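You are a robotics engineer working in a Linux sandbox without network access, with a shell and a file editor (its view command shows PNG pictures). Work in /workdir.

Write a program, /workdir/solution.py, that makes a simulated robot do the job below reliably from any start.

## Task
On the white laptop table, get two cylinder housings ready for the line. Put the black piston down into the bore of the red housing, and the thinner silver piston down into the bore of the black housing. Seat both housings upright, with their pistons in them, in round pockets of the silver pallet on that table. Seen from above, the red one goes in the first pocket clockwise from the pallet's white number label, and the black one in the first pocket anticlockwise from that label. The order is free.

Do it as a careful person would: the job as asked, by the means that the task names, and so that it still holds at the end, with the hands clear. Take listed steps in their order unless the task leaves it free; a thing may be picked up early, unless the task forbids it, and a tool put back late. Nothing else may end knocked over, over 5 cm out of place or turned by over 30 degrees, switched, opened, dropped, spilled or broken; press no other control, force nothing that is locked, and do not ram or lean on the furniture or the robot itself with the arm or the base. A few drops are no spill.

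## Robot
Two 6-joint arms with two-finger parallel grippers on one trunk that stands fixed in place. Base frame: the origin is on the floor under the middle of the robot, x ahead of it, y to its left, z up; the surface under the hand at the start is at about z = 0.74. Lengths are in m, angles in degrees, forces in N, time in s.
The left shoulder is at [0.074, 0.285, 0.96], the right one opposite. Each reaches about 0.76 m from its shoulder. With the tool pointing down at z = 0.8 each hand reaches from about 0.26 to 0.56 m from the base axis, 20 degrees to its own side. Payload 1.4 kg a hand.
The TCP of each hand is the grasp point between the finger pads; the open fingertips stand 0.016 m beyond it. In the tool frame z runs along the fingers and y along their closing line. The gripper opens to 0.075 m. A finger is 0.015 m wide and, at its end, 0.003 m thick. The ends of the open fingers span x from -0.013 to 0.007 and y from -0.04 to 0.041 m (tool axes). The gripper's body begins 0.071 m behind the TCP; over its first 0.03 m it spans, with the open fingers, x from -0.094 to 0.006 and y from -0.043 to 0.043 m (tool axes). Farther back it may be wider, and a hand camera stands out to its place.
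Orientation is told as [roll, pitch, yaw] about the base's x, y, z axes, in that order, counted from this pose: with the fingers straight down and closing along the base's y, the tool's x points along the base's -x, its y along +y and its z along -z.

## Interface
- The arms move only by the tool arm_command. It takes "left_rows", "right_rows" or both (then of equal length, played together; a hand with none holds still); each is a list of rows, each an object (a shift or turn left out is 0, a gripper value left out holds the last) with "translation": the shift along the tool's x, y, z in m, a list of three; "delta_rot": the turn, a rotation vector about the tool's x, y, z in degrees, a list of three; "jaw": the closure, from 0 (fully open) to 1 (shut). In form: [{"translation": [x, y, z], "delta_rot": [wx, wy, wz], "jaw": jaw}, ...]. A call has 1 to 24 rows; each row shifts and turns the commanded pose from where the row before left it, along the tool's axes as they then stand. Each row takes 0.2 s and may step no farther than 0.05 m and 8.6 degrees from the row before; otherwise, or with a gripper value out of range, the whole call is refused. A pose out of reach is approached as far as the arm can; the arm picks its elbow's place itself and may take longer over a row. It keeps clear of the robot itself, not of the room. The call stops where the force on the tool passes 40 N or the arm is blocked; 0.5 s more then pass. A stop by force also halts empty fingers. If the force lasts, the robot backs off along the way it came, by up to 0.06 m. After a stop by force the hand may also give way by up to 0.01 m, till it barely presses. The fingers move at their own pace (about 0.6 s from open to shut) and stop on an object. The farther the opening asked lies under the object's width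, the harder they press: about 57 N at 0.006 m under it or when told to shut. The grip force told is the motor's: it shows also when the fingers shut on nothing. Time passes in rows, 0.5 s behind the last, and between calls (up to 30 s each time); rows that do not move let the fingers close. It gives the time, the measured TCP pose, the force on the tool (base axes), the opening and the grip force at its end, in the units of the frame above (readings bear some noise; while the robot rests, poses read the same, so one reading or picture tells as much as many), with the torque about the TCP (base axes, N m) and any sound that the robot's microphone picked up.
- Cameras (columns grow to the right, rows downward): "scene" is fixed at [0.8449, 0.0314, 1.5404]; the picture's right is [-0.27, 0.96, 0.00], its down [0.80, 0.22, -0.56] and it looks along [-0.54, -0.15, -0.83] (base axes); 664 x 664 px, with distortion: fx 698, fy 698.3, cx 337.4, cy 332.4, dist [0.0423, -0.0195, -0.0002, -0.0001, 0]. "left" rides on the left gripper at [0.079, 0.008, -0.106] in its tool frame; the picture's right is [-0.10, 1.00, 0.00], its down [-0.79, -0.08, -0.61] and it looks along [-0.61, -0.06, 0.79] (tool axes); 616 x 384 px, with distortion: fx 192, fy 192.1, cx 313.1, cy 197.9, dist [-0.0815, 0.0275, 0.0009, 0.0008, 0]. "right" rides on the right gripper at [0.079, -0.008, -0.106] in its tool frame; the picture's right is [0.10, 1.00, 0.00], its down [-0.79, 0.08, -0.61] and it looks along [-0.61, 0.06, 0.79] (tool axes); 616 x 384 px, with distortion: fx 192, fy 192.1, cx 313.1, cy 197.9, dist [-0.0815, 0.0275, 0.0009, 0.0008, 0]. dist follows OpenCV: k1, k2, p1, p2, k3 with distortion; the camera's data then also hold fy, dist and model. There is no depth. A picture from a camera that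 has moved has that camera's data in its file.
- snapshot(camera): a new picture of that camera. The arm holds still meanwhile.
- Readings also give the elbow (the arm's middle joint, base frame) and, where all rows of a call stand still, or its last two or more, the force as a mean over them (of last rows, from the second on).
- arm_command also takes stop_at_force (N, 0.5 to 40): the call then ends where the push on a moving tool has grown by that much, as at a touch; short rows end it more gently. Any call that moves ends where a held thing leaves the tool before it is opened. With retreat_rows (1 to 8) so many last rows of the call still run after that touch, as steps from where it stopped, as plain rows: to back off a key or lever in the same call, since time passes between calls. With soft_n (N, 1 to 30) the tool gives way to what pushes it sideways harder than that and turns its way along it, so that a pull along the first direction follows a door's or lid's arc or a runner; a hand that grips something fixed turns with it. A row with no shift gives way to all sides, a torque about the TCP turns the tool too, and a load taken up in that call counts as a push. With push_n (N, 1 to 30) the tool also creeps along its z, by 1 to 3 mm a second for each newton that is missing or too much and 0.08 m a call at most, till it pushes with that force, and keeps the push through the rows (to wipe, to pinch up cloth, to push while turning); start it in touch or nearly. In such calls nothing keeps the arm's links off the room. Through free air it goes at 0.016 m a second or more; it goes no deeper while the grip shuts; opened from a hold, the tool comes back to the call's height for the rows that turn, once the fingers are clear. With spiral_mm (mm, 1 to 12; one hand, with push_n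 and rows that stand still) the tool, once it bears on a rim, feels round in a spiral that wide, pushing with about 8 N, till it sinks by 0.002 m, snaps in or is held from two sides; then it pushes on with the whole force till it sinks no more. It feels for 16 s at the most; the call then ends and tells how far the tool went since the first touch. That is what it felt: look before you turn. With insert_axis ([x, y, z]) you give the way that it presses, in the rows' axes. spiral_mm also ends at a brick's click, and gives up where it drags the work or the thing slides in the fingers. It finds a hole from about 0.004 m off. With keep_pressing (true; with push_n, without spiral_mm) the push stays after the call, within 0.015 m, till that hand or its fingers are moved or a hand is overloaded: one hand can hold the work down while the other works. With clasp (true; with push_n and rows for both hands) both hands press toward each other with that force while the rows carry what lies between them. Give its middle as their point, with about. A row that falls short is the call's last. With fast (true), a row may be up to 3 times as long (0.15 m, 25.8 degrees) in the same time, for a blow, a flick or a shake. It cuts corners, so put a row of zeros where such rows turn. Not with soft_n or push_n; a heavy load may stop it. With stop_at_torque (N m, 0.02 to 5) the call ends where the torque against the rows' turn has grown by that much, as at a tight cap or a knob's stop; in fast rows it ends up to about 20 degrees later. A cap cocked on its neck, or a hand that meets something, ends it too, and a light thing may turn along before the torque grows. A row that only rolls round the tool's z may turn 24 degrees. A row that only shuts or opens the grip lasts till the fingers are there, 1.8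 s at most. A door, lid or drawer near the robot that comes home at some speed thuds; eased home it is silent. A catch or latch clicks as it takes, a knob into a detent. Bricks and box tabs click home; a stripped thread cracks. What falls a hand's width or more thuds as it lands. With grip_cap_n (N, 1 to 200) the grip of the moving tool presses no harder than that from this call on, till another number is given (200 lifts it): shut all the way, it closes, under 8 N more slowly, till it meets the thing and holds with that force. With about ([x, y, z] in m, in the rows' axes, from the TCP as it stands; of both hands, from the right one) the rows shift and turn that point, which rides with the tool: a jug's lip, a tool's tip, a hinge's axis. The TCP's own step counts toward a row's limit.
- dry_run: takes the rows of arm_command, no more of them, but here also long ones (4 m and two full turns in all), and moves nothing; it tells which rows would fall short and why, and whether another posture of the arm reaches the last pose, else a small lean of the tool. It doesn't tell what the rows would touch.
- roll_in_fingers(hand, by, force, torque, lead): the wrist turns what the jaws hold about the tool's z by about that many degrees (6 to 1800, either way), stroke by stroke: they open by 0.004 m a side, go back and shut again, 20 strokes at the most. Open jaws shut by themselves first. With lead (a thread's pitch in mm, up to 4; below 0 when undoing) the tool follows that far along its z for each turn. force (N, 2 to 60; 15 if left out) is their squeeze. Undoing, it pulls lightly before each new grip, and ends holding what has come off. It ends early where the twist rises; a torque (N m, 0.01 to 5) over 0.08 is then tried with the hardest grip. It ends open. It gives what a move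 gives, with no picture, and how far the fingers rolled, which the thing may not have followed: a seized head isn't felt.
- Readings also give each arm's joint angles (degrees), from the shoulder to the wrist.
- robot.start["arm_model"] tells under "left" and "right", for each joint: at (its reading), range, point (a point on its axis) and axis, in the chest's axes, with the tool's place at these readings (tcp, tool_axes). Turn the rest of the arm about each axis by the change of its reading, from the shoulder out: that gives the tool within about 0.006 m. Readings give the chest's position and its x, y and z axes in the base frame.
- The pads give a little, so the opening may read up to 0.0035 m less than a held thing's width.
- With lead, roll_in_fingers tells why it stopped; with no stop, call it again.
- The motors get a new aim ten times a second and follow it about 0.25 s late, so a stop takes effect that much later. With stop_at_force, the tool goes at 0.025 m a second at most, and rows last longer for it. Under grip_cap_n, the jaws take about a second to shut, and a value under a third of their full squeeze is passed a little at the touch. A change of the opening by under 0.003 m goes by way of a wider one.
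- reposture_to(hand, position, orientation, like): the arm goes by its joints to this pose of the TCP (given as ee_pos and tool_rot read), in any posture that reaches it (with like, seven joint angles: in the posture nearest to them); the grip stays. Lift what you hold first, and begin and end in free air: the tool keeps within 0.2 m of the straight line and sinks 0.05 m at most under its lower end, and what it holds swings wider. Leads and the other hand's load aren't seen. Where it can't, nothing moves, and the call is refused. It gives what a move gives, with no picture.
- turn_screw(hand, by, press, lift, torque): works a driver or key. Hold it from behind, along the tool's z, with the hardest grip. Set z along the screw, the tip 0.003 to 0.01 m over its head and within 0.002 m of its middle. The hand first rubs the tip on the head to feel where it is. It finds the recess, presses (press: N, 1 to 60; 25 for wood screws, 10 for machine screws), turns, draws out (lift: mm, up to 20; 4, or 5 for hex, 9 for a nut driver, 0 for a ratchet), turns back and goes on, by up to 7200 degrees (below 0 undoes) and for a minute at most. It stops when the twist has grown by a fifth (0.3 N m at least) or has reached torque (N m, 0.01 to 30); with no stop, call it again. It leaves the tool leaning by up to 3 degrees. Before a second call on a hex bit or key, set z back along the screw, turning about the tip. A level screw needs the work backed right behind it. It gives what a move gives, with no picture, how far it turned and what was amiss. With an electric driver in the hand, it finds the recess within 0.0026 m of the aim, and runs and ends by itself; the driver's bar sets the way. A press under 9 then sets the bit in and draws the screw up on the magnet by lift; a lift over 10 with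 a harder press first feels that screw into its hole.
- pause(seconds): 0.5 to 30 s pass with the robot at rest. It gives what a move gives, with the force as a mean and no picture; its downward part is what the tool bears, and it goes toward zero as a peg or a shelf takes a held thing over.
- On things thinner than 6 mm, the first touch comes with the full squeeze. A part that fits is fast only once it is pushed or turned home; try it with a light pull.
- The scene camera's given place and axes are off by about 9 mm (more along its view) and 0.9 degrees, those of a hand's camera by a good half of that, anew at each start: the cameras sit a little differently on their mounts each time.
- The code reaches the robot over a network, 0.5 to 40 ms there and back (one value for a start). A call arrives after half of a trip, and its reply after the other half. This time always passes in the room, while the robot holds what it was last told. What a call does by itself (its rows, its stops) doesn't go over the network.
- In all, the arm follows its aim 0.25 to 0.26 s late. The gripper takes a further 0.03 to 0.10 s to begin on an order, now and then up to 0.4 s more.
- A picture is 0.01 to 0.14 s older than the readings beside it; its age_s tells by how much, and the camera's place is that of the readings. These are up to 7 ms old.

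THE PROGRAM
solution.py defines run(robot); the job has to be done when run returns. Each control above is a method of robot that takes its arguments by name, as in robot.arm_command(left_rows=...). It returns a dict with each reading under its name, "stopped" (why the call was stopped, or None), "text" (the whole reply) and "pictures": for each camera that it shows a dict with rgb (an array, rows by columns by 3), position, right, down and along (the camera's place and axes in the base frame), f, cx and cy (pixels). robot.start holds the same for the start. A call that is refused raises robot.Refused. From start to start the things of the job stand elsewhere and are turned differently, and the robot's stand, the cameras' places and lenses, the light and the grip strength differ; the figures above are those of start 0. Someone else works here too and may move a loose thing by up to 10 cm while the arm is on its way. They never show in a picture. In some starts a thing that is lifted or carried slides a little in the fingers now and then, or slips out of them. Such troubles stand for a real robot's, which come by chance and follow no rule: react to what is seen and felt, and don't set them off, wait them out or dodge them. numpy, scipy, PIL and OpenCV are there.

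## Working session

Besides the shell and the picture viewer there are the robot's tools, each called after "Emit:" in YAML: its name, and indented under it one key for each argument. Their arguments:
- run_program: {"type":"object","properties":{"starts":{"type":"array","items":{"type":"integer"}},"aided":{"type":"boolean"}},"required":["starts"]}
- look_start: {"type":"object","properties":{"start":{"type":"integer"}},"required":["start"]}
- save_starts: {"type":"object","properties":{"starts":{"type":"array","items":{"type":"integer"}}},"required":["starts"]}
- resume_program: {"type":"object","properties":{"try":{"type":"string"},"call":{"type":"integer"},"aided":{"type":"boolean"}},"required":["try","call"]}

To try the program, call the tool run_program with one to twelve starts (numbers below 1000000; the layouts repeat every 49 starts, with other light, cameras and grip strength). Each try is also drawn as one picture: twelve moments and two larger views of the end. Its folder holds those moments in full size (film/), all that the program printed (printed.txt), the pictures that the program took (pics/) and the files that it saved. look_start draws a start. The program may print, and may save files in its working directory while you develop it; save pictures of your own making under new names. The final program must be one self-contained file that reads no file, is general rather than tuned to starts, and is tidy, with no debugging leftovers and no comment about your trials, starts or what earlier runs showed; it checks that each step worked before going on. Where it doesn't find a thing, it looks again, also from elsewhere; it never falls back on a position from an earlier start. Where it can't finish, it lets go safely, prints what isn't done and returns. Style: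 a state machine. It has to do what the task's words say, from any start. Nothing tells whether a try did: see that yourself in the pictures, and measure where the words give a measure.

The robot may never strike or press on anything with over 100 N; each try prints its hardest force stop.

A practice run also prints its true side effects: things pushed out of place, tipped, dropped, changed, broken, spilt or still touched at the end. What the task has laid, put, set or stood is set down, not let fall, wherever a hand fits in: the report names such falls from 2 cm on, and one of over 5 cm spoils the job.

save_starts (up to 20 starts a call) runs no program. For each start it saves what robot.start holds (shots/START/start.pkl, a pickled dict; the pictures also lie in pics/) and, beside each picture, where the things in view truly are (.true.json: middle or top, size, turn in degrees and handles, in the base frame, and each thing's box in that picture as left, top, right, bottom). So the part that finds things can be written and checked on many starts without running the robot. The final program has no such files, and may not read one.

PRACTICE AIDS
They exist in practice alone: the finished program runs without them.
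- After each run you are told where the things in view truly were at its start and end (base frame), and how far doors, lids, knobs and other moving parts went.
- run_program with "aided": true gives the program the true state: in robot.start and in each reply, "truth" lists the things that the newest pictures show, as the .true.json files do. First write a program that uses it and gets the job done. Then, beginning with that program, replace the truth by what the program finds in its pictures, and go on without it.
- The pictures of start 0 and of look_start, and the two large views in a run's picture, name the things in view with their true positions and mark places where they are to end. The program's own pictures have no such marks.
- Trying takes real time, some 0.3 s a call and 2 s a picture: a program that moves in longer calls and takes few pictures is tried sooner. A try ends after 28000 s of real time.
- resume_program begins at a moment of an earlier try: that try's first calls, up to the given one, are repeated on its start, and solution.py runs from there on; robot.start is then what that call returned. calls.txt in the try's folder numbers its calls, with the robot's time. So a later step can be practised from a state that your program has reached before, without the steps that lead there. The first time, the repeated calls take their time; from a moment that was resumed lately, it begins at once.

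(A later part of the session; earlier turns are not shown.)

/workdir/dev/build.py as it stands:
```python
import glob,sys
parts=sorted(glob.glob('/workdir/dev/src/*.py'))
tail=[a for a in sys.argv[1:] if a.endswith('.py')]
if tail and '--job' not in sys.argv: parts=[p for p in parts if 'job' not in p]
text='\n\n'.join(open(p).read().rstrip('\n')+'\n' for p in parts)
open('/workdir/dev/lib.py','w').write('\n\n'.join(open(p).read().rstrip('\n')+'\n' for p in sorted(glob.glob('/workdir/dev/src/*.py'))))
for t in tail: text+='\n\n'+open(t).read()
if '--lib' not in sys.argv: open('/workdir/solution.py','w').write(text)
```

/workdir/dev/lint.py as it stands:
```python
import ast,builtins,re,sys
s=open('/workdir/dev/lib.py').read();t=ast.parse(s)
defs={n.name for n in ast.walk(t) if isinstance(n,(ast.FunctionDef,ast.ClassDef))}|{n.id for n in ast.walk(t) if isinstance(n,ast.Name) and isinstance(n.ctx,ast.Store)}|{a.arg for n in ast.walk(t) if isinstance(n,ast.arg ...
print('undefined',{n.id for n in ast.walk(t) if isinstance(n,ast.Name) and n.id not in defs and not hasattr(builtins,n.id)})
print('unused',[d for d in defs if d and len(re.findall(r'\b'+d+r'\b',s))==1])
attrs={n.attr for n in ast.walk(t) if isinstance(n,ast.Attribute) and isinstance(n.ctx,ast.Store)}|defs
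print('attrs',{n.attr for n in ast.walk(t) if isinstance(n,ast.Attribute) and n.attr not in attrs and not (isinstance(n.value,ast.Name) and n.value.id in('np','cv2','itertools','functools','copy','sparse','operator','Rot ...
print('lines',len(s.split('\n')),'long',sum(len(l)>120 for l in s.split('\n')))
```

```bash
cd /workdir/dev; cat src/65_watch.py
```

```text
# ---------------------------------------------------------------- keeping track

PALLET_SUPPORT = 0.45
PALLET_NOISE = [0.5 * MM] * 3 + [0.15 * DEG] * 3
PART_NOISE = [1 * MM] * 6
LAPTOP_NOISE = [5 * MM] * 2 + [1 * MM] * 4
ARM_ERROR = 12 * MM                             # the most by which a thing seems to move from one posture to another
HEIGHT, PLACE, HEIGHT_AND_TILT, WHOLE_POSE = [2], [0, 1, 2], [2, 3, 4], [0, 1, 2, 3, 4, 5]
SURE, LIKELY, POSSIBLE = 0.82, 0.68, 0.55       # merits of a part's fit


def discover(view, world, part, centre, half, least):
    """Look for a part within `half` of a place, on all that it might rest on; whether it has the least merit."""
    solids = world.obstacles([part])
    taken = [(other.middle(pose), other.radius + 4 * MM) for other, pose in world.parts.items()
             if other not in world.placed | {part}]
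    taken += [(place, 15 * MM) for place in world.false_finds[part] if least < SURE]

    def possible(place, floor):
        return (world.floor_at(place) == floor and view.scale(place) * part.radius > 4.8
                and all(length((place - middle)[:2]) > size for middle, size in taken)
                and screened(solids, view.eye, np.r_[place[:2], floor + part.height], 0) == 0)

    found, housing = None, world.housing_for.get(part)
    for floor in FLOORS:
        if floor != TABLE_Z and part not in world.handled:
            least = max(least, SURE)
        if floor != HOUSING_TOP_Z:
            fit = search_part(view, part, centre, half, floor, functools.partial(possible, floor=floor))
        elif housing in world.placed:
            fit = fit_resting(view, part.perched, [world.seat(housing)[:3, 3]], 16 * MM, floor - 2 * MM)
        else:
            continue
        if fit and fit.merit > least and possible(part.middle(fit.pose), floor):
            found, least = come_to_rest(part, fit.pose, fit.covariance, floor), fit.merit + 0.05
        if found is not None and least > 0.95:
            break
    if found is not None:
        world.parts[part] = found
        world.ends_told.discard(part)
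    return found is not None


def come_to_rest(part, pose, covariance, floor):
    """A fitted pose brought onto its floor, mostly along the line of sight, where the fit is least sure."""
    pose = shifted(pose, covariance[:3, 2] / (covariance[2, 2] + PART_NOISE[2] ** 2) * (floor - part.lowest(pose)))
    upright = abs(pose[2, 2]) > np.cos(8 * DEG)
    return part.resting(part.middle(pose), np.sign(pose[2, 2]) * Z if upright else pose[:3, 2], floor)


def lodged(piston, sights):
    """How far off its place a piston's end is, if (view, seat) pairs show it stuck aslant in the bore; else None."""
    shifts = grid(span(14 * MM, MM), span(14 * MM, MM), np.arange(-3, 26) * MM)
    scores = np.mean([shift_scores(view, RodEnd(piston), seat, shifts) for view, seat in sights], 0)
    shift = shifts[scores.argmax()]
    return shift if scores.max() > 8.5 and 1.5 * MM < shift[2] < 17 * MM else None


class Observer:
    """Brings the world and an arm's offsets up to date from that arm's pictures."""

    def __init__(self, arm, world):
        self.arm, self.world = arm, world

    def pallet(self, view, held=()):
        """Whether the pallet shows within a finger's width of where it was."""
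        clear = view.without([*self.world.on_pallet().items(), *held])
        shifts = grid(span(15 * MM, MM), span(15 * MM, MM), span(5 * MM, 5 * MM))
        turned = self.world.pallet @ frame(rotation=turns(Z, span(3 * DEG, 3 * DEG)))
        guesses = [best_shift(clear, Pallet, guess, shifts)[0] for guess in turned]
        fit = max((fit_outline(clear, Pallet, guess, [5 * MM] * 3 + [1.5 * DEG] * 3, reach=3) for guess in guesses),
                  key=lambda fit: fit.evidence)
        if fit.support < 0.9 * PALLET_SUPPORT or fit.evidence < 20:
            return False
        level = levelled(fit.pose, Pallet.top_z)
        self.world.move_pallet(self.arm.correct(view, fit, level, HEIGHT_AND_TILT, PALLET_NOISE))
        return True

    def laptop(self, view):
        """Place the laptop anew, if enough of its corner shows."""
        clear = view.without(self.world.parts.items())
        steps = span(18 * MM, 1.5 * MM)
        guess, _ = best_shift(clear, self.world.laptop, self.world.cell, grid(steps, steps, [0]))
        fit = fit_outline(clear, self.world.laptop, guess, [5 * MM, 5 * MM, 1.5 * MM, 0.5 * DEG, 0.5 * DEG, DEG])
        if fit.support > 0.55 and fit.evidence > 40:
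            self.world.cell = levelled(fit.pose, TABLE_Z)

    def lid(self, view):
        """Whether the laptop's screen shows; if so, the laptop is placed anew, with the angle of its lid."""
        world, steps, angles = self.world, span(18 * MM, 3 * MM), np.arange(40, 136, 5) * DEG
        shifts = grid(steps, steps, span(6 * MM, 6 * MM))
        starts = sorted((best_shift(view, Screen, lid, shifts) for lid in world.cell @ Laptop(angles).lid),
                        key=lambda start: -start[1])
        fit = max((fit_outline(view, Screen, guess, [5 * MM] * 3 + [1.5 * DEG] * 3) for guess, _ in starts[:3]),
                  key=lambda fit: fit.evidence)
        if fit.support < 0.6 or fit.seen < 0.3:
            return False
        lid = self.arm.correct(view, fit, world.cell @ world.laptop.lid, PLACE, LAPTOP_NOISE)
        world.cell = levelled(lid, TABLE_Z)
        world.laptop = Laptop(angle_between(lid[:3, 1], world.cell[:3, 1]))
        return True

    def in_front_hidden(self, view, place):
        """A copy of the view without the parts that are nearer than a place."""
        distance = length(place - view.eye) - 3 * MM
        return view.without((part, pose) for part, pose in self.world.parts.items()
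                            if length(part.middle(pose) - view.eye) < distance)

    def part(self, view, part, half, anew=False, known=HEIGHT):
        """Whether a loose part shows within `half` of where it was, or None if that place is out of sight.

        `anew` also asks how it lies. In the `known` directions, a small difference is put down to the arm.
        """
        world = self.world
        on_pallet = part in world.on_pallet()
        if on_pallet:
            self.pallet(view)
        before = world.parts[part]
        middle = part.middle(before)
        floor = world.floor_at(middle) or TABLE_Z
        may_be_sunk = on_pallet and part.kind == "housing" and before[2, 2] > 0.7
        shape = part.sunk if may_be_sunk else part.perched if floor == HOUSING_TOP_Z else part
        clear = shape.undisturbed(self.in_front_hidden(view, middle), middle)
        fit = fit_part(clear, shape, [before], half, 2 * DEG if tilt_of(before) < DEG else 6 * DEG)
        if anew and not may_be_sunk:
            fit = max(fit, fit_resting(clear, shape, [middle], half, floor), key=lambda fit: fit.merit)
        sight = unit(part.middle(fit.pose) - view.eye)
        nearer = (middle - part.middle(fit.pose)) @ sight
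        if not anew and sight[2] > -0.4 and nearer > 4 * MM:
            fit.pose = shifted(fit.pose, nearer * sight)        # seen from low down, edges behind it add to its size
        _, pixels, _ = in_picture(clear, shape.outline(carry(inverse(before), view.eye)), before)
        in_sight = clear.shows(pixels).mean() - screened(world.obstacles(), view.eye, middle, 8 * MM) > 0.6
        jump = length((part.middle(come_to_rest(part, fit.pose, fit.covariance, floor)) - middle)[:2])
        if fit.merit < (POSSIBLE if in_sight and (may_be_sunk or jump < half + 2 * MM) else SURE):
            return False if in_sight else None
        pose = fit.pose
        if fit.merit > LIKELY and not on_pallet:
            known = known if length(part.middle(pose) - middle) < ARM_ERROR else HEIGHT
            pose = self.arm.correct(view, fit, part.resting(middle, pose[:3, 2], floor), known, PART_NOISE)
        if not may_be_sunk:
            pose = come_to_rest(part, pose, fit.covariance, floor)
        world.parts[part] = self.ends(view, part, pose) if anew and part.kind == "housing" else pose
        return True

    def ends(self, view, part, pose):
        """A housing's new pose with the open end where the picture shows it, or else where it was."""
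        told, kept = right_way_up(view, part, pose), pose[:3, 2] @ self.world.parts[part][:3, 2]
        if told is not None:
            self.world.ends_told.add(part)
            return told
        if abs(kept) < 0.8:
            self.world.ends_told.discard(part)
        return pose if kept > -0.2 else end_for_end(part, pose)

    def neighbours(self, view, part):
        """Place anew the loose parts near a part, which the fingers must miss."""
        world, place = self.world, self.world.parts[part][:3, 3]
        for other, pose in list(world.parts.items()):
            if other != part and other not in world.on_pallet() and length(pose[:3, 3] - place) < 0.12:
                fit = fit_part(view, other, [pose], 16 * MM, 2 * DEG if tilt_of(pose) < DEG else 6 * DEG)
                if fit.merit > LIKELY:
                    world.parts[other] = come_to_rest(other, fit.pose, fit.covariance, other.lowest(pose))

    def hold(self, view, part, hold):
        """The hold as the picture shows it; the part may have sunk or turned between the pads."""
        tool, shape = self.arm.tool, part.aloft
        gripped = frame(carry(hold, part.grip_point))
        closing = tool[:3, 1]
        across = unit(np.cross(closing, part.middle(tool @ hold) - view.eye))
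        shifts = grid(np.arange(-4, 21) * MM, span(2 * MM, MM)) @ [closing * closing[2] - Z, across]
        turned = tool @ gripped @ frame(rotation=turns(Y, span(35 * DEG, 7 * DEG))) @ inverse(gripped) @ hold
        starts = sorted((best_shift(view, shape, guess, shifts) for guess in turned), key=lambda start: -start[1])
        guesses = [tool @ hold] + [pose for pose, _ in starts[:3]]
        axes = np.c_[across, closing, np.cross(across, closing)]
        spread = np.array([1.5 * MM, 0.5 * MM, 0.6 * MM, 0.5 * DEG, 2 * DEG, 0.5 * DEG])
        kept, *slid = (fit_outline(view, shape, guess, spread, axes, 3) for guess in guesses)
        best = max(kept, *slid, key=lambda fit: 1.2 * fit.evidence + 3 if fit is kept else fit.evidence)
        if best.support < 0.3:
            return hold
        seen = inverse(tool) @ best.pose
        return hold_with(seen[:3, 3], lean_of(seen[:3, 2]))

    def housing(self, view, part, held=()):
        """Whether a housing may be in its pocket; where it shows well, it is placed anew."""
        clear, seat = view.without(held), self.world.seat(part)
        fit = fit_outline(clear, part.sunk, seat, [0.8 * MM] * 2 + [0.2 * MM] + [0.3 * DEG] * 3, reach=2.5)
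        if fit.support > 0.3:
            self.world.parts[part] = fit.pose
        return fit.support > 0.3 or fit.seen < 0.3 or likeness(clear, part.sunk, seat) > 0.5

    def seating(self, view, part):
        """How much better a housing fits down in its pocket than otherwise, from -1 to 1, and the best other pose."""
        seat, shape = self.world.seat(part), part.sunk
        on_rim = [part.resting(seat[:3, 3] - MM * way, unit(Z + 0.115 * way), seat[2, 3])
                  for way in heading(np.arange(6) * 60 * DEG)]
        spread = [0.4 * MM] * 2 + [0.2 * MM] + [0.3 * DEG] * 3
        down, *rivals = (fit_outline(view, shape, pose, spread, reach=2) for pose in [seat, *on_rim])
        loose = fit_part(view, shape, [shifted(seat, Pallet.pocket_depth * Z), *on_rim], 12 * MM, 4 * DEG)
        off_seat = length(loose.pose[:3, 3] - seat[:3, 3]) > 3.5 * MM or tilt_of(loose.pose) > 4 * DEG
        if off_seat and loose.merit > POSSIBLE:
            rivals.append(loose)
        rival = max(rivals, key=lambda fit: fit.evidence)
        if max(down.support, rival.support) < 0.35:
            return (0.0 if likeness(view, shape, seat) > 0.65 else -0.5), None
        return (down.evidence - rival.evidence) / max(down.evidence, rival.evidence), rival.pose

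    def piston_seated(self, view, part):
        """Whether a piston's rod is as low in the bore as it can be, with nothing of its colour on the housing."""
        seat, housing = self.world.seat(part), self.world.housing_for[part]
        shifts = grid(span(MM, 0.5 * MM), span(MM, 0.5 * MM), np.arange(-3, 26) * MM)
        pose, score = best_shift(view, RodEnd(part), seat, shifts)
        radii = np.mean([radius for radius, _ in housing.rings]), housing.radius - 3.5 * MM
        face = np.vstack([ring(radius, housing.height - BORE_FLOOR, 36, 0)[:, :3] for radius in radii])
        face = face[~part.covers(face, carry(inverse(seat), view.eye))]
        pixels = view.project(np.vstack([carry(seat, face), carry(pose, ring(3 * MM, part.height, 12, 0)[:, :3])]))
        face, end = np.split(np.log(sample(view.rgb @ RodEnd.channel, pixels) + 10) * (1 if part.shiny else -1), [-12])
        contrast = end.mean() - np.median(face)
        strays = np.mean(face - np.median(face) > 0.6 * contrast)
        return score > 8.5 and pose[2, 3] - seat[2, 3] < 5 * MM and contrast > 0.55 and strays < 0.13
```

```bash
cd /workdir/dev; python build.py dbg.py --job && python lint.py | tail -3
```

```text
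unused ['__str__']
attrs {'discard', 'svd', 'lstsq', 'intersection', 'astype', 'reshape', 'Refused', 'min', 'add', 'get', 'arm_command', 'flat', 'any', '__name__', 'as_rotvec', 'swapaxes', 'uniform', 'T', 'tolist', 'inv', 'choice', 'append', 'as_euler', 'issuperset', 'suppress', 'reduce', 'pop', 'default_rng', 'ravel', 'mean', 'max', 'clip', 'sum', 'argmax', 'as_matrix', 'norm', 'solve', 'normal', 'argmin', 'snapshot', 'items', 'reposture_to', 'sort'}
lines 2488 long 0
```

Emit:
run_program:
  starts: [626,619,630,599,593,605,634,600]
  aided: true

```text
start 626: the program ran to its end; ended at 705 s after 334 calls; force stops 0; side effects: laptop lid was changed; picture: runs/058_start626/film.png
truly, at the start (base frame, m): large piston middle [0.534, 0.423, 0.752], turned -3.0 degrees; housing red top [0.639, 0.286, 0.743], turned -147.0 degrees; small piston middle [0.79, 0.244, 0.752], turned -160.0 degrees; housing black top [0.5, 0.332, 0.743], turned 42.0 degrees; large-bore housing middle [0.639, 0.286, 0.752], turned -157.0 degrees; fourth pocket of pallet 04 top [0.383, 0.045, 0.777], turned -140.0 degrees; small-bore housing middle [0.5, 0.332, 0.752], turned 136.0 degrees; second pocket of pallet 04 top [0.455, -0.039, 0.777], turned -140.0 degrees; air pressure knob middle [0.263, 0.574, 0.943], turned to 180.0 degrees (shut 0.0, open 240.0); pressure needle middle [0.24, 0.593, 0.893], turned to 180.1 degrees (shut 0.0, open 240.0); carrier pallet middle [0.445, 0.025, 0.76], turned -140.0 degrees; small piston middle [0.401, 0.65, 0.818], turned -135.0 degrees; small piston middle [0.418, 0.668, 0.818], turned -135.0 degrees; small piston middle [0.436, 0.685, 0.818], turned -135.0 degrees; network lead middle [0.434, 0.302, 0.745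]; network plug tab middle [0.604, 0.132, 0.765], turned to -0.0 degrees (shut 0.0, open 18.0)
truly, at the end (base frame, m): large piston middle [0.383, 0.042, 0.792], turned -62.0 degrees; housing red top [0.383, 0.042, 0.78], turned 175.0 degrees; small piston middle [0.462, -0.046, 0.813], turned -172.0 degrees; housing black top [0.457, -0.04, 0.78], turned -5.0 degrees; large-bore housing middle [0.383, 0.042, 0.789], turned 165.0 degrees; fourth pocket of pallet 04 top [0.384, 0.042, 0.777], turned -138.0 degrees; small-bore housing middle [0.457, -0.04, 0.789], turned 89.0 degrees; second pocket of pallet 04 top [0.457, -0.041, 0.777], turned -138.0 degrees; air pressure knob middle [0.263, 0.574, 0.943], turned to 180.0 degrees (shut 0.0, open 240.0); pressure needle middle [0.24, 0.593, 0.893], turned to 180.1 degrees (shut 0.0, open 240.0); network lead middle [0.432, 0.297, 0.745]
truly, parts that move: air pressure knob turns from 0 (shut) to 240 (open) degrees: 180 at the start, 180 to 180 on the way, 180 at the end; pressure needle turns from 0 (shut) to 240 (open) degrees: 180.1 at the start, 180.1 to 180.1 on the way, 180.1 at the end; network plug tab turns from 0 (shut) to 18 (open) degrees: -0 at the start, -0 to -0 on the way, -0 at the end; laptop lid turns from 0 (shut) to 135 (open) degrees: 125.1 at the start, 51.2 to 135 on the way, 51.2 at the end
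swing_lid: something holds the arm back
recover: something holds the arm back
the silver piston is not seated
Not done: the silver piston is not in its place.
Not done: the laptop's lid is not back as it was.

start 619: the program ran to its end; ended at 365 s after 193 calls; force stops 0; side effects: none; picture: runs/058_start619/film.png
truly, at the start (base frame, m): large piston middle [0.772, -0.161, 0.752], turned -14.0 degrees; housing red top [0.632, -0.321, 0.743], turned -161.0 degrees; small piston middle [0.506, -0.322, 0.752], turned 141.0 degrees; housing black top [0.497, -0.149, 0.755], turned -28.0 degrees; large-bore housing middle [0.632, -0.321, 0.752], turned -171.0 degrees; fourth pocket of pallet 04 top [0.463, -0.03, 0.777], turned -43.0 degrees; small-bore housing middle [0.493, -0.148, 0.764], turned 68.0 degrees; second pocket of pallet 04 top [0.539, 0.051, 0.777], turned -43.0 degrees; carrier pallet middle [0.477, 0.034, 0.76], turned -43.0 degrees; network plug tab middle [0.379, -0.285, 0.765], turned to -0.0 degrees (shut 0.0, open 18.0); network plug middle [0.379, -0.285, 0.754], turned -137.0 degrees; network lead middle [0.551, -0.12, 0.746]; laptop middle [0.263, -0.448, 0.752], turned -137.0 degrees; laptop lid middle [0.394, -0.588, 0.869], turned to 125.2 degrees (shut 0.0, open 135.0); large-bore housing middle [0.552, -0.41, 0.752], turned 135.0 degrees
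truly, at the end (base frame, m): large piston middle [0.467, -0.028, 0.792], turned -14.0 degrees; housing red top [0.468, -0.029, 0.78], turned -124.0 degrees; small piston middle [0.542, 0.054, 0.792], turned -138.0 degrees; housing black top [0.542, 0.055, 0.78], turned -42.0 degrees; large-bore housing middle [0.468, -0.029, 0.789], turned -134.0 degrees; fourth pocket of pallet 04 top [0.468, -0.029, 0.777], turned -42.0 degrees; small-bore housing middle [0.542, 0.055, 0.789], turned 52.0 degrees; second pocket of pallet 04 top [0.542, 0.054, 0.777], turned -42.0 degrees; laptop lid middle [0.394, -0.589, 0.868], turned to 125.3 degrees (shut 0.0, open 135.0); laptop middle [0.263, -0.448, 0.752], turned -137.0 degrees; network plug tab middle [0.379, -0.285, 0.765], turned to -0.0 degrees (shut 0.0, open 18.0); network plug middle [0.379, -0.285, 0.754], turned -137.0 degrees
truly, parts that move: network plug tab turns from 0 (shut) to 18 (open) degrees: -0 at the start, -0 to -0 on the way, -0 at the end; laptop lid turns from 0 (shut) to 135 (open) degrees: 125.2 at the start, 125.2 to 125.3 on the way, 125.3 at the end; air pressure knob turns from 0 (shut) to 240 (open) degrees: 180 at the start, 180 to 180 on the way, 180 at the end
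grip: stopped in row 1 (right hand): the held thing left the tool; the commanded pose is now the measured one
Done: both housings are in their pockets, each with its piston.

start 630: the program ran to its end; ended at 439 s after 216 calls; force stops 0; side effects: none; picture: runs/058_start630/film.png
truly, at the start (base frame, m): large piston middle [0.726, -0.059, 0.752], turned -19.0 degrees; housing red top [0.646, -0.111, 0.743], turned -135.0 degrees; small piston middle [0.52, -0.387, 0.752], turned 126.0 degrees; housing black top [0.588, -0.289, 0.743], turned 160.0 degrees; large-bore housing middle [0.646, -0.111, 0.752], turned -145.0 degrees; fourth pocket of pallet 04 top [0.441, 0.016, 0.777], turned -47.0 degrees; small-bore housing middle [0.588, -0.289, 0.752], turned -106.0 degrees; second pocket of pallet 04 top [0.522, 0.092, 0.777], turned -47.0 degrees; network plug tab middle [0.379, -0.215, 0.765], turned to -0.0 degrees (shut 0.0, open 18.0); network plug middle [0.379, -0.214, 0.754], turned -137.0 degrees; laptop middle [0.263, -0.378, 0.752], turned -137.0 degrees; laptop lid middle [0.394, -0.518, 0.869], turned to 125.1 degrees (shut 0.0, open 135.0); large-bore housing middle [0.552, -0.339, 0.752], turned 135.0 degrees; carrier pallet middle [0.458, 0.079, 0.76], turned -47.0 degrees; network lead middle [0.549, -0.046, 0.745]; charging lead middle [0.405, -0.618, 0.745]
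truly, at the end (base frame, m): large piston middle [0.448, 0.017, 0.792], turned -29.0 degrees; housing red top [0.447, 0.017, 0.78], turned -117.0 degrees; small piston middle [0.525, 0.097, 0.792], turned 110.0 degrees; housing black top [0.525, 0.097, 0.78], turned -141.0 degrees; large-bore housing middle [0.447, 0.017, 0.789], turned -127.0 degrees; fourth pocket of pallet 04 top [0.448, 0.018, 0.777], turned -45.0 degrees; small-bore housing middle [0.525, 0.097, 0.789], turned -47.0 degrees; second pocket of pallet 04 top [0.526, 0.097, 0.777], turned -45.0 degrees; laptop lid middle [0.395, -0.519, 0.868], turned to 125.9 degrees (shut 0.0, open 135.0); laptop middle [0.263, -0.378, 0.752], turned -137.0 degrees; network plug tab middle [0.379, -0.215, 0.765], turned to -0.0 degrees (shut 0.0, open 18.0)
truly, parts that move: network plug tab turns from 0 (shut) to 18 (open) degrees: -0 at the start, -0 to -0 on the way, -0 at the end; laptop lid turns from 0 (shut) to 135 (open) degrees: 125.1 at the start, 80.7 to 125.9 on the way, 125.9 at the end; air pressure knob turns from 0 (shut) to 240 (open) degrees: 180 at the start, 180 to 180 on the way, 180 at the end
Done: both housings are in their pockets, each with its piston.

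start 599: the program ran to its end; ended at 325 s after 197 calls; force stops 0; side effects: none; picture: runs/058_start599/film.png
truly, at the start (base frame, m): large piston middle [0.731, -0.168, 0.752], turned -147.0 degrees; housing red top [0.664, -0.234, 0.743], turned -119.0 degrees; small piston middle [0.52, -0.233, 0.752], turned -57.0 degrees; housing black top [0.53, -0.076, 0.743], turned 1.0 degrees; large-bore housing middle [0.664, -0.234, 0.752], turned -129.0 degrees; fourth pocket of pallet 04 top [0.435, 0.167, 0.777], turned 173.0 degrees; small-bore housing middle [0.53, -0.076, 0.752], turned 95.0 degrees; second pocket of pallet 04 top [0.422, 0.057, 0.777], turned 173.0 degrees; network plug tab middle [0.379, -0.215, 0.765], turned to -0.0 degrees (shut 0.0, open 18.0); network plug middle [0.379, -0.214, 0.754], turned -137.0 degrees; carrier pallet middle [0.462, 0.107, 0.76], turned 173.0 degrees; laptop middle [0.263, -0.378, 0.752], turned -137.0 degrees; network lead middle [0.549, -0.046, 0.745]; large-bore housing middle [0.552, -0.339, 0.752], turned 135.0 degrees; laptop lid middle [0.394, -0.518, 0.869], turned to 125.1 degrees (shut 0.0, open 135.0)
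truly, at the end (base frame, m): large piston middle [0.437, 0.168, 0.792], turned -157.0 degrees; housing red top [0.437, 0.167, 0.78], turned -72.0 degrees; small piston middle [0.422, 0.058, 0.792], turned -23.0 degrees; housing black top [0.422, 0.058, 0.78], turned 57.0 degrees; large-bore housing middle [0.437, 0.167, 0.789], turned -82.0 degrees; fourth pocket of pallet 04 top [0.436, 0.168, 0.777], turned 173.0 degrees; small-bore housing middle [0.422, 0.058, 0.789], turned 151.0 degrees; second pocket of pallet 04 top [0.422, 0.058, 0.777], turned 173.0 degrees; laptop lid middle [0.394, -0.518, 0.869], turned to 125.1 degrees (shut 0.0, open 135.0); laptop middle [0.263, -0.378, 0.752], turned -137.0 degrees; network plug tab middle [0.379, -0.215, 0.765], turned to -0.0 degrees (shut 0.0, open 18.0); network plug middle [0.379, -0.214, 0.754], turned -137.0 degrees
truly, parts that move: network plug tab turns from 0 (shut) to 18 (open) degrees: -0 at the start, -0 to -0 on the way, -0 at the end; laptop lid turns from 0 (shut) to 135 (open) degrees: 125.1 at the start, 125.1 to 125.1 on the way, 125.1 at the end; air pressure knob turns from 0 (shut) to 240 (open) degrees: 180 at the start, 180 to 180 on the way, 180 at the end
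Done: both housings are in their pockets, each with its piston.

start 593: the program ran to its end; ended at 385 s after 198 calls; force stops 0; side effects: none; picture: runs/058_start593/film.png
truly, at the start (base frame, m): large piston middle [0.684, -0.165, 0.752], turned -119.0 degrees; housing red top [0.556, -0.327, 0.743], turned -42.0 degrees; small piston middle [0.484, -0.46, 0.752], turned 76.0 degrees; housing black top [0.487, -0.14, 0.753], turned 62.0 degrees; large-bore housing middle [0.556, -0.327, 0.752], turned -52.0 degrees; fourth pocket of pallet 04 top [0.293, -0.052, 0.777], turned -136.0 degrees; small-bore housing middle [0.485, -0.141, 0.762], turned 153.0 degrees; second pocket of pallet 04 top [0.37, -0.131, 0.777], turned -136.0 degrees; carrier pallet middle [0.356, -0.068, 0.76], turned -136.0 degrees; network plug tab middle [0.379, -0.285, 0.765], turned to -0.0 degrees (shut 0.0, open 18.0); network plug middle [0.379, -0.285, 0.754], turned -137.0 degrees; laptop middle [0.263, -0.448, 0.752], turned -137.0 degrees; network lead middle [0.549, -0.12, 0.746]; laptop lid middle [0.394, -0.588, 0.869], turned to 125.2 degrees (shut 0.0, open 135.0); large-bore housing middle [0.552, -0.41, 0.752], turned 135.0 degrees
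truly, at the end (base frame, m): large piston middle [0.292, -0.052, 0.792], turned -55.0 degrees; housing red top [0.292, -0.052, 0.78], turned 20.0 degrees; small piston middle [0.37, -0.131, 0.792], turned 64.0 degrees; housing black top [0.37, -0.131, 0.78], turned 55.0 degrees; large-bore housing middle [0.292, -0.052, 0.789], turned 10.0 degrees; fourth pocket of pallet 04 top [0.293, -0.052, 0.777], turned -136.0 degrees; small-bore housing middle [0.37, -0.131, 0.789], turned 149.0 degrees; second pocket of pallet 04 top [0.371, -0.131, 0.777], turned -136.0 degrees; laptop lid middle [0.395, -0.59, 0.867], turned to 126.5 degrees (shut 0.0, open 135.0); laptop middle [0.263, -0.448, 0.752], turned -137.0 degrees; network plug tab middle [0.379, -0.285, 0.765], turned to -0.0 degrees (shut 0.0, open 18.0); network plug middle [0.379, -0.285, 0.754], turned -137.0 degrees
truly, parts that move: network plug tab turns from 0 (shut) to 18 (open) degrees: -0 at the start, -0 to -0 on the way, -0 at the end; laptop lid turns from 0 (shut) to 135 (open) degrees: 125.2 at the start, 81.4 to 126.9 on the way, 126.5 at the end
Done: both housings are in their pockets, each with its piston.

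start 605: the program ran to its end; ended at 398 s after 192 calls; force stops 0; side effects: none; picture: runs/058_start605/film.png
truly, at the start (base frame, m): large piston middle [0.618, -0.303, 0.752], turned 169.0 degrees; housing red top [0.524, -0.284, 0.743], turned 147.0 degrees; small piston middle [0.477, -0.419, 0.752], turned -40.0 degrees; housing black top [0.464, -0.256, 0.743], turned -4.0 degrees; large-bore housing middle [0.524, -0.284, 0.752], turned 137.0 degrees; fourth pocket of pallet 04 top [0.343, -0.027, 0.777], turned -93.0 degrees; small-bore housing middle [0.464, -0.256, 0.752], turned 90.0 degrees; second pocket of pallet 04 top [0.453, -0.033, 0.777], turned -93.0 degrees; laptop lid middle [0.358, -0.553, 0.869], turned to 125.1 degrees (shut 0.0, open 135.0); carrier pallet middle [0.4, 0.004, 0.76], turned -93.0 degrees; laptop middle [0.228, -0.413, 0.752], turned -137.0 degrees; network plug tab middle [0.344, -0.25, 0.765], turned to -0.0 degrees (shut 0.0, open 18.0); network plug middle [0.344, -0.25, 0.754], turned -137.0 degrees; large-bore housing middle [0.516, -0.375, 0.752], turned 135.0 degrees; network lead middle [0.514, -0.081, 0.745]
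truly, at the end (base frame, m): large piston middle [0.342, -0.027, 0.792], turned -138.0 degrees; housing red top [0.342, -0.027, 0.78], turned -168.0 degrees; small piston middle [0.453, -0.032, 0.792], turned -68.0 degrees; housing black top [0.453, -0.032, 0.78], turned 29.0 degrees; large-bore housing middle [0.342, -0.027, 0.789], turned -178.0 degrees; fourth pocket of pallet 04 top [0.343, -0.027, 0.777], turned -93.0 degrees; small-bore housing middle [0.453, -0.032, 0.789], turned 123.0 degrees; second pocket of pallet 04 top [0.454, -0.032, 0.777], turned -93.0 degrees; laptop lid middle [0.358, -0.553, 0.869], turned to 125.0 degrees (shut 0.0, open 135.0); laptop middle [0.228, -0.413, 0.752], turned -137.0 degrees; network plug tab middle [0.344, -0.25, 0.765], turned to -0.0 degrees (shut 0.0, open 18.0); network plug middle [0.344, -0.25, 0.754], turned -137.0 degrees; large-bore housing middle [0.516, -0.375, 0.752], turned 135.0 degrees
truly, parts that move: laptop lid turns from 0 (shut) to 135 (open) degrees: 125.1 at the start, 79.5 to 125.1 on the way, 125 at the end; network plug tab turns from 0 (shut) to 18 (open) degrees: -0 at the start, -0 to -0 on the way, -0 at the end; air pressure knob turns from 0 (shut) to 240 (open) degrees: 180 at the start, 180 to 180 on the way, 180 at the end
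Done: both housings are in their pockets, each with its piston.

start 634: the program ran to its end; ended at 353 s after 178 calls; force stops 0; side effects: none; picture: runs/058_start634/film.png
truly, at the start (base frame, m): large piston middle [0.709, -0.217, 0.752], turned 174.0 degrees; housing red top [0.621, -0.339, 0.743], turned 120.0 degrees; small piston middle [0.519, -0.481, 0.752], turned 96.0 degrees; housing black top [0.377, -0.189, 0.743], turned 161.0 degrees; large-bore housing middle [0.621, -0.339, 0.752], turned 110.0 degrees; fourth pocket of pallet 04 top [0.437, 0.091, 0.777], turned 171.0 degrees; small-bore housing middle [0.377, -0.189, 0.752], turned -105.0 degrees; second pocket of pallet 04 top [0.419, -0.018, 0.777], turned 171.0 degrees; carrier pallet middle [0.462, 0.03, 0.76], turned 171.0 degrees; network plug tab middle [0.379, -0.285, 0.765], turned to -0.0 degrees (shut 0.0, open 18.0); network plug middle [0.379, -0.285, 0.754], turned -137.0 degrees; laptop middle [0.263, -0.448, 0.752], turned -137.0 degrees; laptop lid middle [0.394, -0.588, 0.869], turned to 125.1 degrees (shut 0.0, open 135.0); network lead middle [0.549, -0.116, 0.745]; large-bore housing middle [0.552, -0.41, 0.752], turned 135.0 degrees
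truly, at the end (base frame, m): large piston middle [0.437, 0.091, 0.792], turned -146.0 degrees; housing red top [0.437, 0.09, 0.78], turned 168.0 degrees; small piston middle [0.419, -0.019, 0.792], turned 84.0 degrees; housing black top [0.419, -0.019, 0.78], turned -169.0 degrees; large-bore housing middle [0.437, 0.09, 0.789], turned 158.0 degrees; fourth pocket of pallet 04 top [0.437, 0.091, 0.777], turned 171.0 degrees; small-bore housing middle [0.419, -0.019, 0.789], turned -75.0 degrees; second pocket of pallet 04 top [0.419, -0.018, 0.777], turned 171.0 degrees; laptop lid middle [0.396, -0.591, 0.866], turned to 127.0 degrees (shut 0.0, open 135.0); laptop middle [0.263, -0.448, 0.752], turned -137.0 degrees; network plug tab middle [0.379, -0.285, 0.765], turned to -0.0 degrees (shut 0.0, open 18.0); network plug middle [0.379, -0.285, 0.754], turned -137.0 degrees
truly, parts that move: network plug tab turns from 0 (shut) to 18 (open) degrees: -0 at the start, -0 to -0 on the way, -0 at the end; laptop lid turns from 0 (shut) to 135 (open) degrees: 125.1 at the start, 80.8 to 127 on the way, 127 at the end; air pressure knob turns from 0 (shut) to 240 (open) degrees: 180 at the start, 180 to 180 on the way, 180 at the end
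Done: both housings are in their pockets, each with its piston.

start 600: the program ran to its end; ended at 251 s after 142 calls; force stops 0; side effects: none; picture: runs/058_start600/film.png
truly, at the start (base frame, m): large piston middle [0.648, -0.264, 0.752], turned 23.0 degrees; housing red top [0.574, -0.338, 0.743], turned 12.0 degrees; small piston middle [0.561, -0.239, 0.752], turned 180.0 degrees; housing black top [0.459, -0.113, 0.76], turned -149.0 degrees; large-bore housing middle [0.574, -0.338, 0.752], turned 2.0 degrees; fourth pocket of pallet 04 top [0.414, 0.03, 0.777], turned 135.0 degrees; small-bore housing middle [0.464, -0.121, 0.76], turned -149.0 degrees; second pocket of pallet 04 top [0.335, -0.048, 0.777], turned 135.0 degrees; network plug tab middle [0.379, -0.285, 0.765], turned to -0.0 degrees (shut 0.0, open 18.0); carrier pallet middle [0.398, -0.033, 0.76], turned 135.0 degrees; network plug middle [0.379, -0.285, 0.754], turned -137.0 degrees; laptop middle [0.263, -0.448, 0.752], turned -137.0 degrees; laptop lid middle [0.394, -0.588, 0.869], turned to 125.1 degrees (shut 0.0, open 135.0); network lead middle [0.549, -0.116, 0.745]; large-bore housing middle [0.552, -0.41, 0.752], turned 135.0 degrees
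truly, at the end (base frame, m): large piston middle [0.419, 0.034, 0.792], turned 64.0 degrees; housing red top [0.418, 0.034, 0.78], turned 58.0 degrees; small piston middle [0.337, -0.042, 0.792], turned -146.0 degrees; housing black top [0.337, -0.042, 0.78], turned -36.0 degrees; large-bore housing middle [0.418, 0.034, 0.789], turned 48.0 degrees; fourth pocket of pallet 04 top [0.419, 0.035, 0.777], turned 133.0 degrees; small-bore housing middle [0.337, -0.042, 0.789], turned 58.0 degrees; second pocket of pallet 04 top [0.337, -0.041, 0.777], turned 133.0 degrees; laptop lid middle [0.394, -0.588, 0.869], turned to 125.2 degrees (shut 0.0, open 135.0); laptop middle [0.263, -0.448, 0.752], turned -137.0 degrees; network plug tab middle [0.379, -0.285, 0.765], turned to -0.0 degrees (shut 0.0, open 18.0); network plug middle [0.379, -0.285, 0.754], turned -137.0 degrees
truly, parts that move: network plug tab turns from 0 (shut) to 18 (open) degrees: -0 at the start, -0 to -0 on the way, -0 at the end; laptop lid turns from 0 (shut) to 135 (open) degrees: 125.1 at the start, 125.1 to 125.2 on the way, 125.2 at the end; air pressure knob turns from 0 (shut) to 240 (open) degrees: 180 at the start, 180 to 180 on the way, 180 at the end
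Done: both housings are in their pockets, each with its piston.
```

```bash
cd /workdir/dev; grep -v "^      " ../runs/058_start626/log.txt | grep -E "^ *[0-9.]+ c|PRINT|STOP|grasp cost|shut|short by|grasp error| lid |stroke|lodged|discover|pressed|piston (True|False)" | cut -c1-200 | awk '/tip_lid/{f=1} f' | sed -n 1,190p
```

```text
 231.6 c126 tip_lid silver piston l w12.6 q[-6. 52. 68. 12. -3. -3.] cpu42
 231.6 c126 choose silver piston l w12.6 q[-6. 52. 68. 12. -3. -3.] cpu43
 231.6 c126 sight_lid silver piston l w12.6 q[-6. 52. 68. 12. -3. -3.] cpu43
    lid True 124.3 cell moved [ 3.1  0.9 -1.1] [('laptop lid', 125.1, [0.906, 0.146, 0.869], None)]
 236.1 c128 swing_lid silver piston l w12.6 q[-11.  31.  72.  23.  -3.  -3.] cpu43
    stroke angle 133.7 [-0.6, 4.0, 1.5] off [21.   6.6  0.3]
    PRINT swing_lid: something holds the arm back
 249.4 c133 recover silver piston l w75.0 q[  3.  77.  37. -15.  20.  -6.] cpu44
    PRINT recover: something holds the arm back
 253.4 c137 recover silver piston l w75.0 q[  2.  77.  38. -15.  20.  -6.] cpu44
 263.8 c143 choose silver piston l w75.0 q[  4.  51.  83. -37.  24.  -5.] cpu44
 263.8 c143 sight_lid silver piston l w75.0 q[  4.  51.  83. -37.  24.  -5.] cpu44
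    lid True 134.7 cell moved [ 0.2  0.9 -0.6] [('laptop lid', 135.0, [0.92, 0.157, 0.855], None)]
 268.0 c145 swing_lid silver piston l w75.0 q[-10.  30.  73.  22.  -3.  -3.] cpu44
    short by 10 [-0.5 -0.3  0.5 -0.5  0.7 -0.3]
    stroke angle 141.2 [-11.2, 1.7, 1.4] off [6.9 3.6 0.2]
    stroke angle 45.1 [-0.4, 0.4, 2.4] off [-3.7  0.8  0. ]
    stroke angle 45.1 [-0.4, 0.4, 2.4] off [-3.7  0.8  0. ]
 299.3 c155 sight_lid silver piston l w75.0 q[-15.  52. 118. -85.   3.  11.] cpu44
    lid True 133.7 cell moved [-1.7 -0.2  0.9] [('laptop', None, [0.765, 0.017, 0.752], -47.0)]
 306.1 c158 swing_lid silver piston l w75.0 q[-20.  13. 101.  12.  -3.  -3.] cpu45
    short by 13 [-0.9 -0.2  0.3 -0.6  0.5  0. ]
    stroke angle 140.9 [-11.9, 1.6, 1.1] off [9.9 5.5 0.3]
    stroke angle 68.6 [4.1, 8.2, 3.4] off [ 38.5 -17.7  -1. ]
    stroke angle 55.9 [-5.5, 11.0, 7.3] off [33.7 -9.1 -0.5]
    stroke angle 53.1 [-7.7, 11.2, 9.6] off [32.5 -7.7 -0.4]
    stroke angle 51.8 [-8.8, 11.2, 13.7] off [31.3 -6.5 -0.4]
 345.2 c172 sight_lid silver piston l w75.0 q[-10.  48. 117. -77.  16.  10.] cpu45
    lid True 78.2 cell moved [-8.7 -5.6  3. ] [('laptop lid', 79.4, [0.829, 0.078, 0.89], None)]
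 350.5 c174 swing_lid silver piston l w75.0 q[-20.  13.  98.  14.  -3.  -3.] cpu45
    stroke angle 81.9 [-6.4, 1.1, -0.1] off [-0.8  1.5  0.1]
    stroke angle 57.4 [2.3, 2.5, 3.9] off [ 8.6 -1.4 -0.1]
    stroke angle 50.3 [1.6, 3.2, 4.4] off [ 8.5 -0.4 -0. ]
    stroke angle 50.3 [1.6, 3.2, 4.4] off [ 8.5 -0.4 -0. ]
 371.7 c182 sight_lid silver piston l w75.0 q[-13.  37. 124. -72.  16.  10.] cpu45
    lid True 50.1 cell moved [ 2.7 -0.9  0. ] [('laptop lid', 51.2, [0.791, 0.039, 0.866], None)]
 376.6 c184 choose silver piston l w75.0 q[-20.  12.  99.  14.  -3.  -3.] cpu45
 376.6 c184 examine silver piston l w75.0 q[-20.  12.  99.  14.  -3.  -3.] cpu46
 383.7 c187 choose silver piston l w75.0 q[-1. 54. 63. 16. 11. 11.] cpu46
 383.7 c187 approach silver piston l w75.0 q[-1. 54. 63. 16. 11. 11.] cpu56
    grasp cost 11.0 lean 57 skew 21 far [-70.6  -5.   63.6] at [802.4 282.5 740. ] tilt 0
 411.9 c198 grip silver piston l w24.2 q[-4. 83. 35. -0.  9. 29.] cpu56
    grasp error (tool) [-2.  1.  2.]
    shut () w 7.4 F 41.2 dt 3.9
    shut () w 7.4 F 41.1 dt 1.4
 417.2 c203 lift silver piston l w7.4 q[-4. 83. 36. -1. 10. 29.] cpu56
    short by 11 [-0.2 -1.4  1.6 -1.9 -0.5 -0.3]
 424.5 c206 carry silver piston l w7.1 q[ -5.  54.  79. -15.   7.  29.] cpu57
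 435.0 c208 align silver piston l w7.1 q[-46.  35.  90.  16. -14.  -8.] cpu57
 438.6 c212 land silver piston l w7.1 q[-46.  37.  92.  12. -14.  -8.] cpu58
    pressed to [-7.5  0.2 -2.8] [1.2, -0.9, 2.4]
 440.4 c213 slide silver piston l w7.1 q[-46.  38.  94.   9. -14.  -8.] cpu58
    pressed to [ 6.6  1.  -3.8] [-3.2, 3.1, 1.2]
    pressed to [ 2.1  1.3 -6.7] [2.6, -4.2, -1.3]
 448.5 c216 align silver piston l w7.1 q[-47.  28. 114. -20. -15.  -8.] cpu58
 458.2 c222 land silver piston l w7.1 q[-47.  35.  96.   6. -14.  -8.] cpu59
    pressed to [-6.7  0.4 -3.9] [-1.3, 1.0, 1.5]
 459.9 c223 slide silver piston l w7.1 q[-47.  36.  98.   4. -14.  -8.] cpu59
    pressed to [ 6.9  0.9 -7.6] [-2.8, 3.2, 0.8]
    pressed to [ -1.9   1.5 -11.2] [1.5, -2.1, 0.1]
 466.6 c225 release silver piston l w7.1 q[-47.  32. 120. -33. -15.  -8.] cpu59
 469.5 c228 inspect silver piston l w11.9 q[-47.  27. 118. -25. -15.  -8.] cpu59
    piston False (array([1., 1., 3.]), 3.1) TRUE [ 5. -5. 36.] t0
    piston False (array([1., 0., 6.]), 9.0) TRUE [ 5. -5. 36.] t0
    piston False (array([ 0., -1.,  1.]), 5.7) TRUE [ 5. -5. 36.] t0
    PRINT the silver piston is not seated
    lodged False TRUE [ 5. -5. 36.] t0
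 493.5 c238 search silver piston l w11.9 q[-43.  51.  58.  53.  12.  41.] cpu62
    discover silver piston True [481.7 -21.1 802. ] 0
 493.5 c239 choose silver piston l w11.9 q[-43.  51.  58.  53.  12.  41.] cpu64
 493.5 c239 approach silver piston l w11.9 q[-43.  51.  58.  53.  12.  41.] cpu64
    grasp cost 0.0 lean 40 skew 0 far [ 0.  0. 60.] at [481.7 -21.1 802. ] tilt 0
 502.1 c243 choose silver piston l w24.1 q[-42.  31.  93.  13.  -1.  -1.] cpu65
 518.1 c245 calibrate silver piston r w74.8 q[-30. -25.  95.  70.   0.   0.] cpu70
 542.9 c256 choose silver piston r w74.8 q[ 46.  15. 116.  10.   2. -23.] cpu72
 542.9 c256 approach silver piston r w74.8 q[ 46.  15. 116.  10.   2. -23.] cpu73
    grasp cost 1.1 lean 45 skew -0 far [-4.3 -5.5 59.6] at [483.5 -39.6 809.6] tilt 72
 553.6 c261 choose silver piston r w23.8 q[ 49.  33.  93.  42.  26. -90.] cpu74
 553.6 c261 approach silver piston r w23.8 q[ 49.  33.  93.  42.  26. -90.] cpu75
    grasp cost 0.0 lean 35 skew 0 far [ 0.  0. 60.] at [483.7 -22.9 802. ] tilt 0
 564.3 c266 choose silver piston r w23.8 q[ 33.  23. 103.  17.  -0.   1.] cpu76
 564.3 c266 approach silver piston r w23.8 q[ 33.  23. 103.  17.  -0.   1.] cpu79
    grasp cost 1.4 lean 20 skew -8 far [ -4.9 -36.3  47.5] at [481.1 -27.  808.3] tilt 52
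 574.6 c270 choose silver piston r w23.8 q[ 26.   8. 145. -35.   4.  51.] cpu80
 574.6 c270 approach silver piston r w23.8 q[ 26.   8. 145. -35.   4.  51.] cpu80
    grasp cost 0.0 lean 35 skew 0 far [ 0.  0. 60.] at [484.2 -22.7 802. ] tilt 0
 582.4 c274 choose silver piston r w23.8 q[ 33.  22. 102.  16.  -1.   1.] cpu82
 582.4 c274 approach silver piston r w23.8 q[ 33.  22. 102.  16.  -1.   1.] cpu83
    grasp cost 1.3 lean 20 skew -0 far [ -6.6 -33.2  49.6] at [481.1 -25.8 807.9] tilt 48
 591.7 c278 choose silver piston r w23.8 q[ 34.   9. 146. -39.  21.  53.] cpu84
 591.7 c278 approach silver piston r w23.8 q[ 34.   9. 146. -39.  21.  53.] cpu85
    grasp cost 0.0 lean 35 skew 0 far [ 0.  0. 60.] at [486.2 -22.8 802. ] tilt 0
 599.8 c282 choose silver piston r w23.8 q[ 33.  22. 101.  17.  -1.   1.] cpu86
 599.8 c282 examine silver piston r w23.8 q[ 33.  22. 101.  17.  -1.   1.] cpu90
 608.0 c284 choose silver piston r w23.8 q[ 44.  18. 120.  -4.  30.  32.] cpu91
 608.0 c284 approach silver piston r w23.8 q[ 44.  18. 120.  -4.  30.  32.] cpu92
    grasp cost 0.0 lean 35 skew 0 far [ 0.  0. 60.] at [486.3 -22.2 802. ] tilt 0
 614.2 c288 choose silver piston r w23.8 q[ 33.  22. 102.  17.  -0.   1.] cpu93
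 614.2 c288 approach silver piston r w23.8 q[ 33.  22. 102.  17.  -0.   1.] cpu94
    grasp cost 0.7 lean 20 skew 0 far [-15.   13.8  56.4] at [482.2 -26.9 807.6] tilt 45
 622.5 c292 choose silver piston r w23.8 q[ 39.  11. 141. -39.   2. -20.] cpu95
 622.5 c292 approach silver piston r w23.8 q[ 39.  11. 141. -39.   2. -20.] cpu96
    grasp cost 0.0 lean 35 skew 0 far [ 0.  0. 60.] at [484.  -20.3 802. ] tilt 0
 630.0 c296 choose silver piston r w23.8 q[ 33.  23. 101.  16.  -1.   0.] cpu97
 630.0 c296 approach silver piston r w23.8 q[ 33.  23. 101.  16.  -1.   0.] cpu98
    grasp cost 0.7 lean 20 skew 0 far [-14.7  13.6  56.5] at [482.1 -26.5 807.6] tilt 45
 638.4 c300 choose silver piston r w23.8 q[ 38.  11. 141. -39.   2. -19.] cpu99
 638.4 c300 approach silver piston r w23.8 q[ 38.  11. 141. -39.   2. -19.] cpu100
    grasp cost 0.0 lean 35 skew 0 far [ 0.  0. 60.] at [484.5 -19.7 802. ] tilt 0
 645.8 c304 choose silver piston r w23.8 q[ 34.  22. 102.  17.  -0.   1.] cpu101
 645.8 c304 approach silver piston r w23.8 q[ 34.  22. 102.  17.  -0.   1.] cpu102
    grasp cost 0.7 lean 20 skew 0 far [-15.3  14.3  56.2] at [481.2 -26.9 807.6] tilt 45
 654.3 c308 choose silver piston r w23.8 q[ 39.  11. 141. -39.   3. -19.] cpu103
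 654.3 c308 approach silver piston r w23.8 q[ 39.  11. 141. -39.   3. -19.] cpu104
    grasp cost 0.0 lean 35 skew 0 far [ 0.  0. 60.] at [485.2 -20.1 802. ] tilt 0
 662.1 c312 choose silver piston r w23.8 q[ 33.  23. 102.  16.  -0.   1.] cpu105
 662.1 c312 approach silver piston r w23.8 q[ 33.  23. 102.  16.  -0.   1.] cpu105
    grasp cost 0.1 lean 35 skew -0 far [  8.8 -29.   51.8] at [481.8 -26.5 806.5] tilt 34
 669.0 c316 choose silver piston r w23.8 q[ 20.  14. 133. -26. -16.  28.] cpu107
 669.0 c316 give_up silver piston r w23.8 q[ 20.  14. 133. -26. -16.  28.] cpu107
 669.0 c316 choose silver piston r w23.8 q[ 20.  14. 133. -26. -16.  28.] cpu107
 669.0 c316 inspect black piston r w23.8 q[ 20.  14. 133. -26. -16.  28.] cpu107
    piston True (array([-1.,  1.,  4.]), 8.7) TRUE [-1.  0. 15.] t0
 675.9 c318 choose black piston r w23.8 q[49. 35. 85. 35. -0.  3.] cpu108
 675.9 c318 inspect black housing r w23.8 q[49. 35. 85. 35. -0.  3.] cpu108
 679.2 c320 choose black housing r w23.8 q[ 35.  27. 102.  17.   0.   3.] cpu109
 679.2 c320 sight_lid None r w23.8 q[ 35.  27. 102.  17.   0.   3.] cpu109
    lid True 50.7 cell moved [-7.2 -6.   0.6] [('laptop lid', 51.2, [0.791, 0.039, 0.866], None)]
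 683.4 c322 swing_lid None r w23.8 q[31. 30. 76. 21.  0.  2.] cpu109
 683.4 c322 choose None r w23.8 q[31. 30. 76. 21.  0.  2.] cpu109
 683.4 c322 sight_lid None r w23.8 q[31. 30. 76. 21.  0.  2.] cpu109
    lid True 50.7 cell moved [-0.1 -0.4 -0. ] [('laptop lid', 51.2, [0.791, 0.039, 0.866], None)]
 687.1 c324 swing_lid None r w23.8 q[30. 48. 52. 26. -1.  1.] cpu109
 687.1 c324 choose None r w23.8 q[30. 48. 52. 26. -1.  1.] cpu109
 687.1 c324 sight_lid None r w23.8 q[30. 48. 52. 26. -1.  1.] cpu109
    short by 10 [ 0.1 -0.5 -0.6 -0.   0.1  0.1]
    lid True 50.6 cell moved [-0.2  0.4  0. ] [('laptop lid', 51.2, [0.791, 0.039, 0.866], None)]
 689.0 c326 swing_lid None r w23.8 q[30. 48. 53. 26. -1.  2.] cpu110
 689.0 c326 choose None r w23.8 q[30. 48. 53. 26. -1.  2.] cpu110
 689.0 c326 sight_lid None r w23.8 q[30. 48. 53. 26. -1.  2.] cpu110
    lid True 50.7 cell moved [-0.5  0.7  0. ] [('laptop lid', 51.2, [0.791, 0.039, 0.866], None)]
 691.0 c328 swing_lid None r w23.8 q[30. 48. 53. 26. -1.  2.] cpu110
 691.0 c328 choose None r w23.8 q[30. 48. 53. 26. -1.  2.] cpu110
 691.0 c328 sight_lid None r w23.8 q[30. 48. 53. 26. -1.  2.] cpu110
    lid True 50.6 cell moved [ 0.6  0.1 -0.1] [('laptop lid', 51.2, [0.791, 0.039, 0.866], None)]
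 692.9 c330 swing_lid None r w23.8 q[30. 48. 52. 26. -0.  2.] cpu111
 692.9 c330 choose None r w23.8 q[30. 48. 52. 26. -0.  2.] cpu111
 692.9 c330 sight_lid None r w23.8 q[30. 48. 52. 26. -0.  2.] cpu111
    lid True 50.7 cell moved [-0.3  0.1  0. ] [('laptop lid', 51.2, [0.791, 0.039, 0.866], None)]
 694.7 c332 choose None r w23.8 q[30. 48. 52. 26. -0.  2.] cpu111
 694.7 c332 finish None r w23.8 q[30. 48. 52. 26. -0.  2.] cpu111
    PRINT Not done: the silver piston is not in its place.
    PRINT Not done: the laptop's lid is not back as it was.
```

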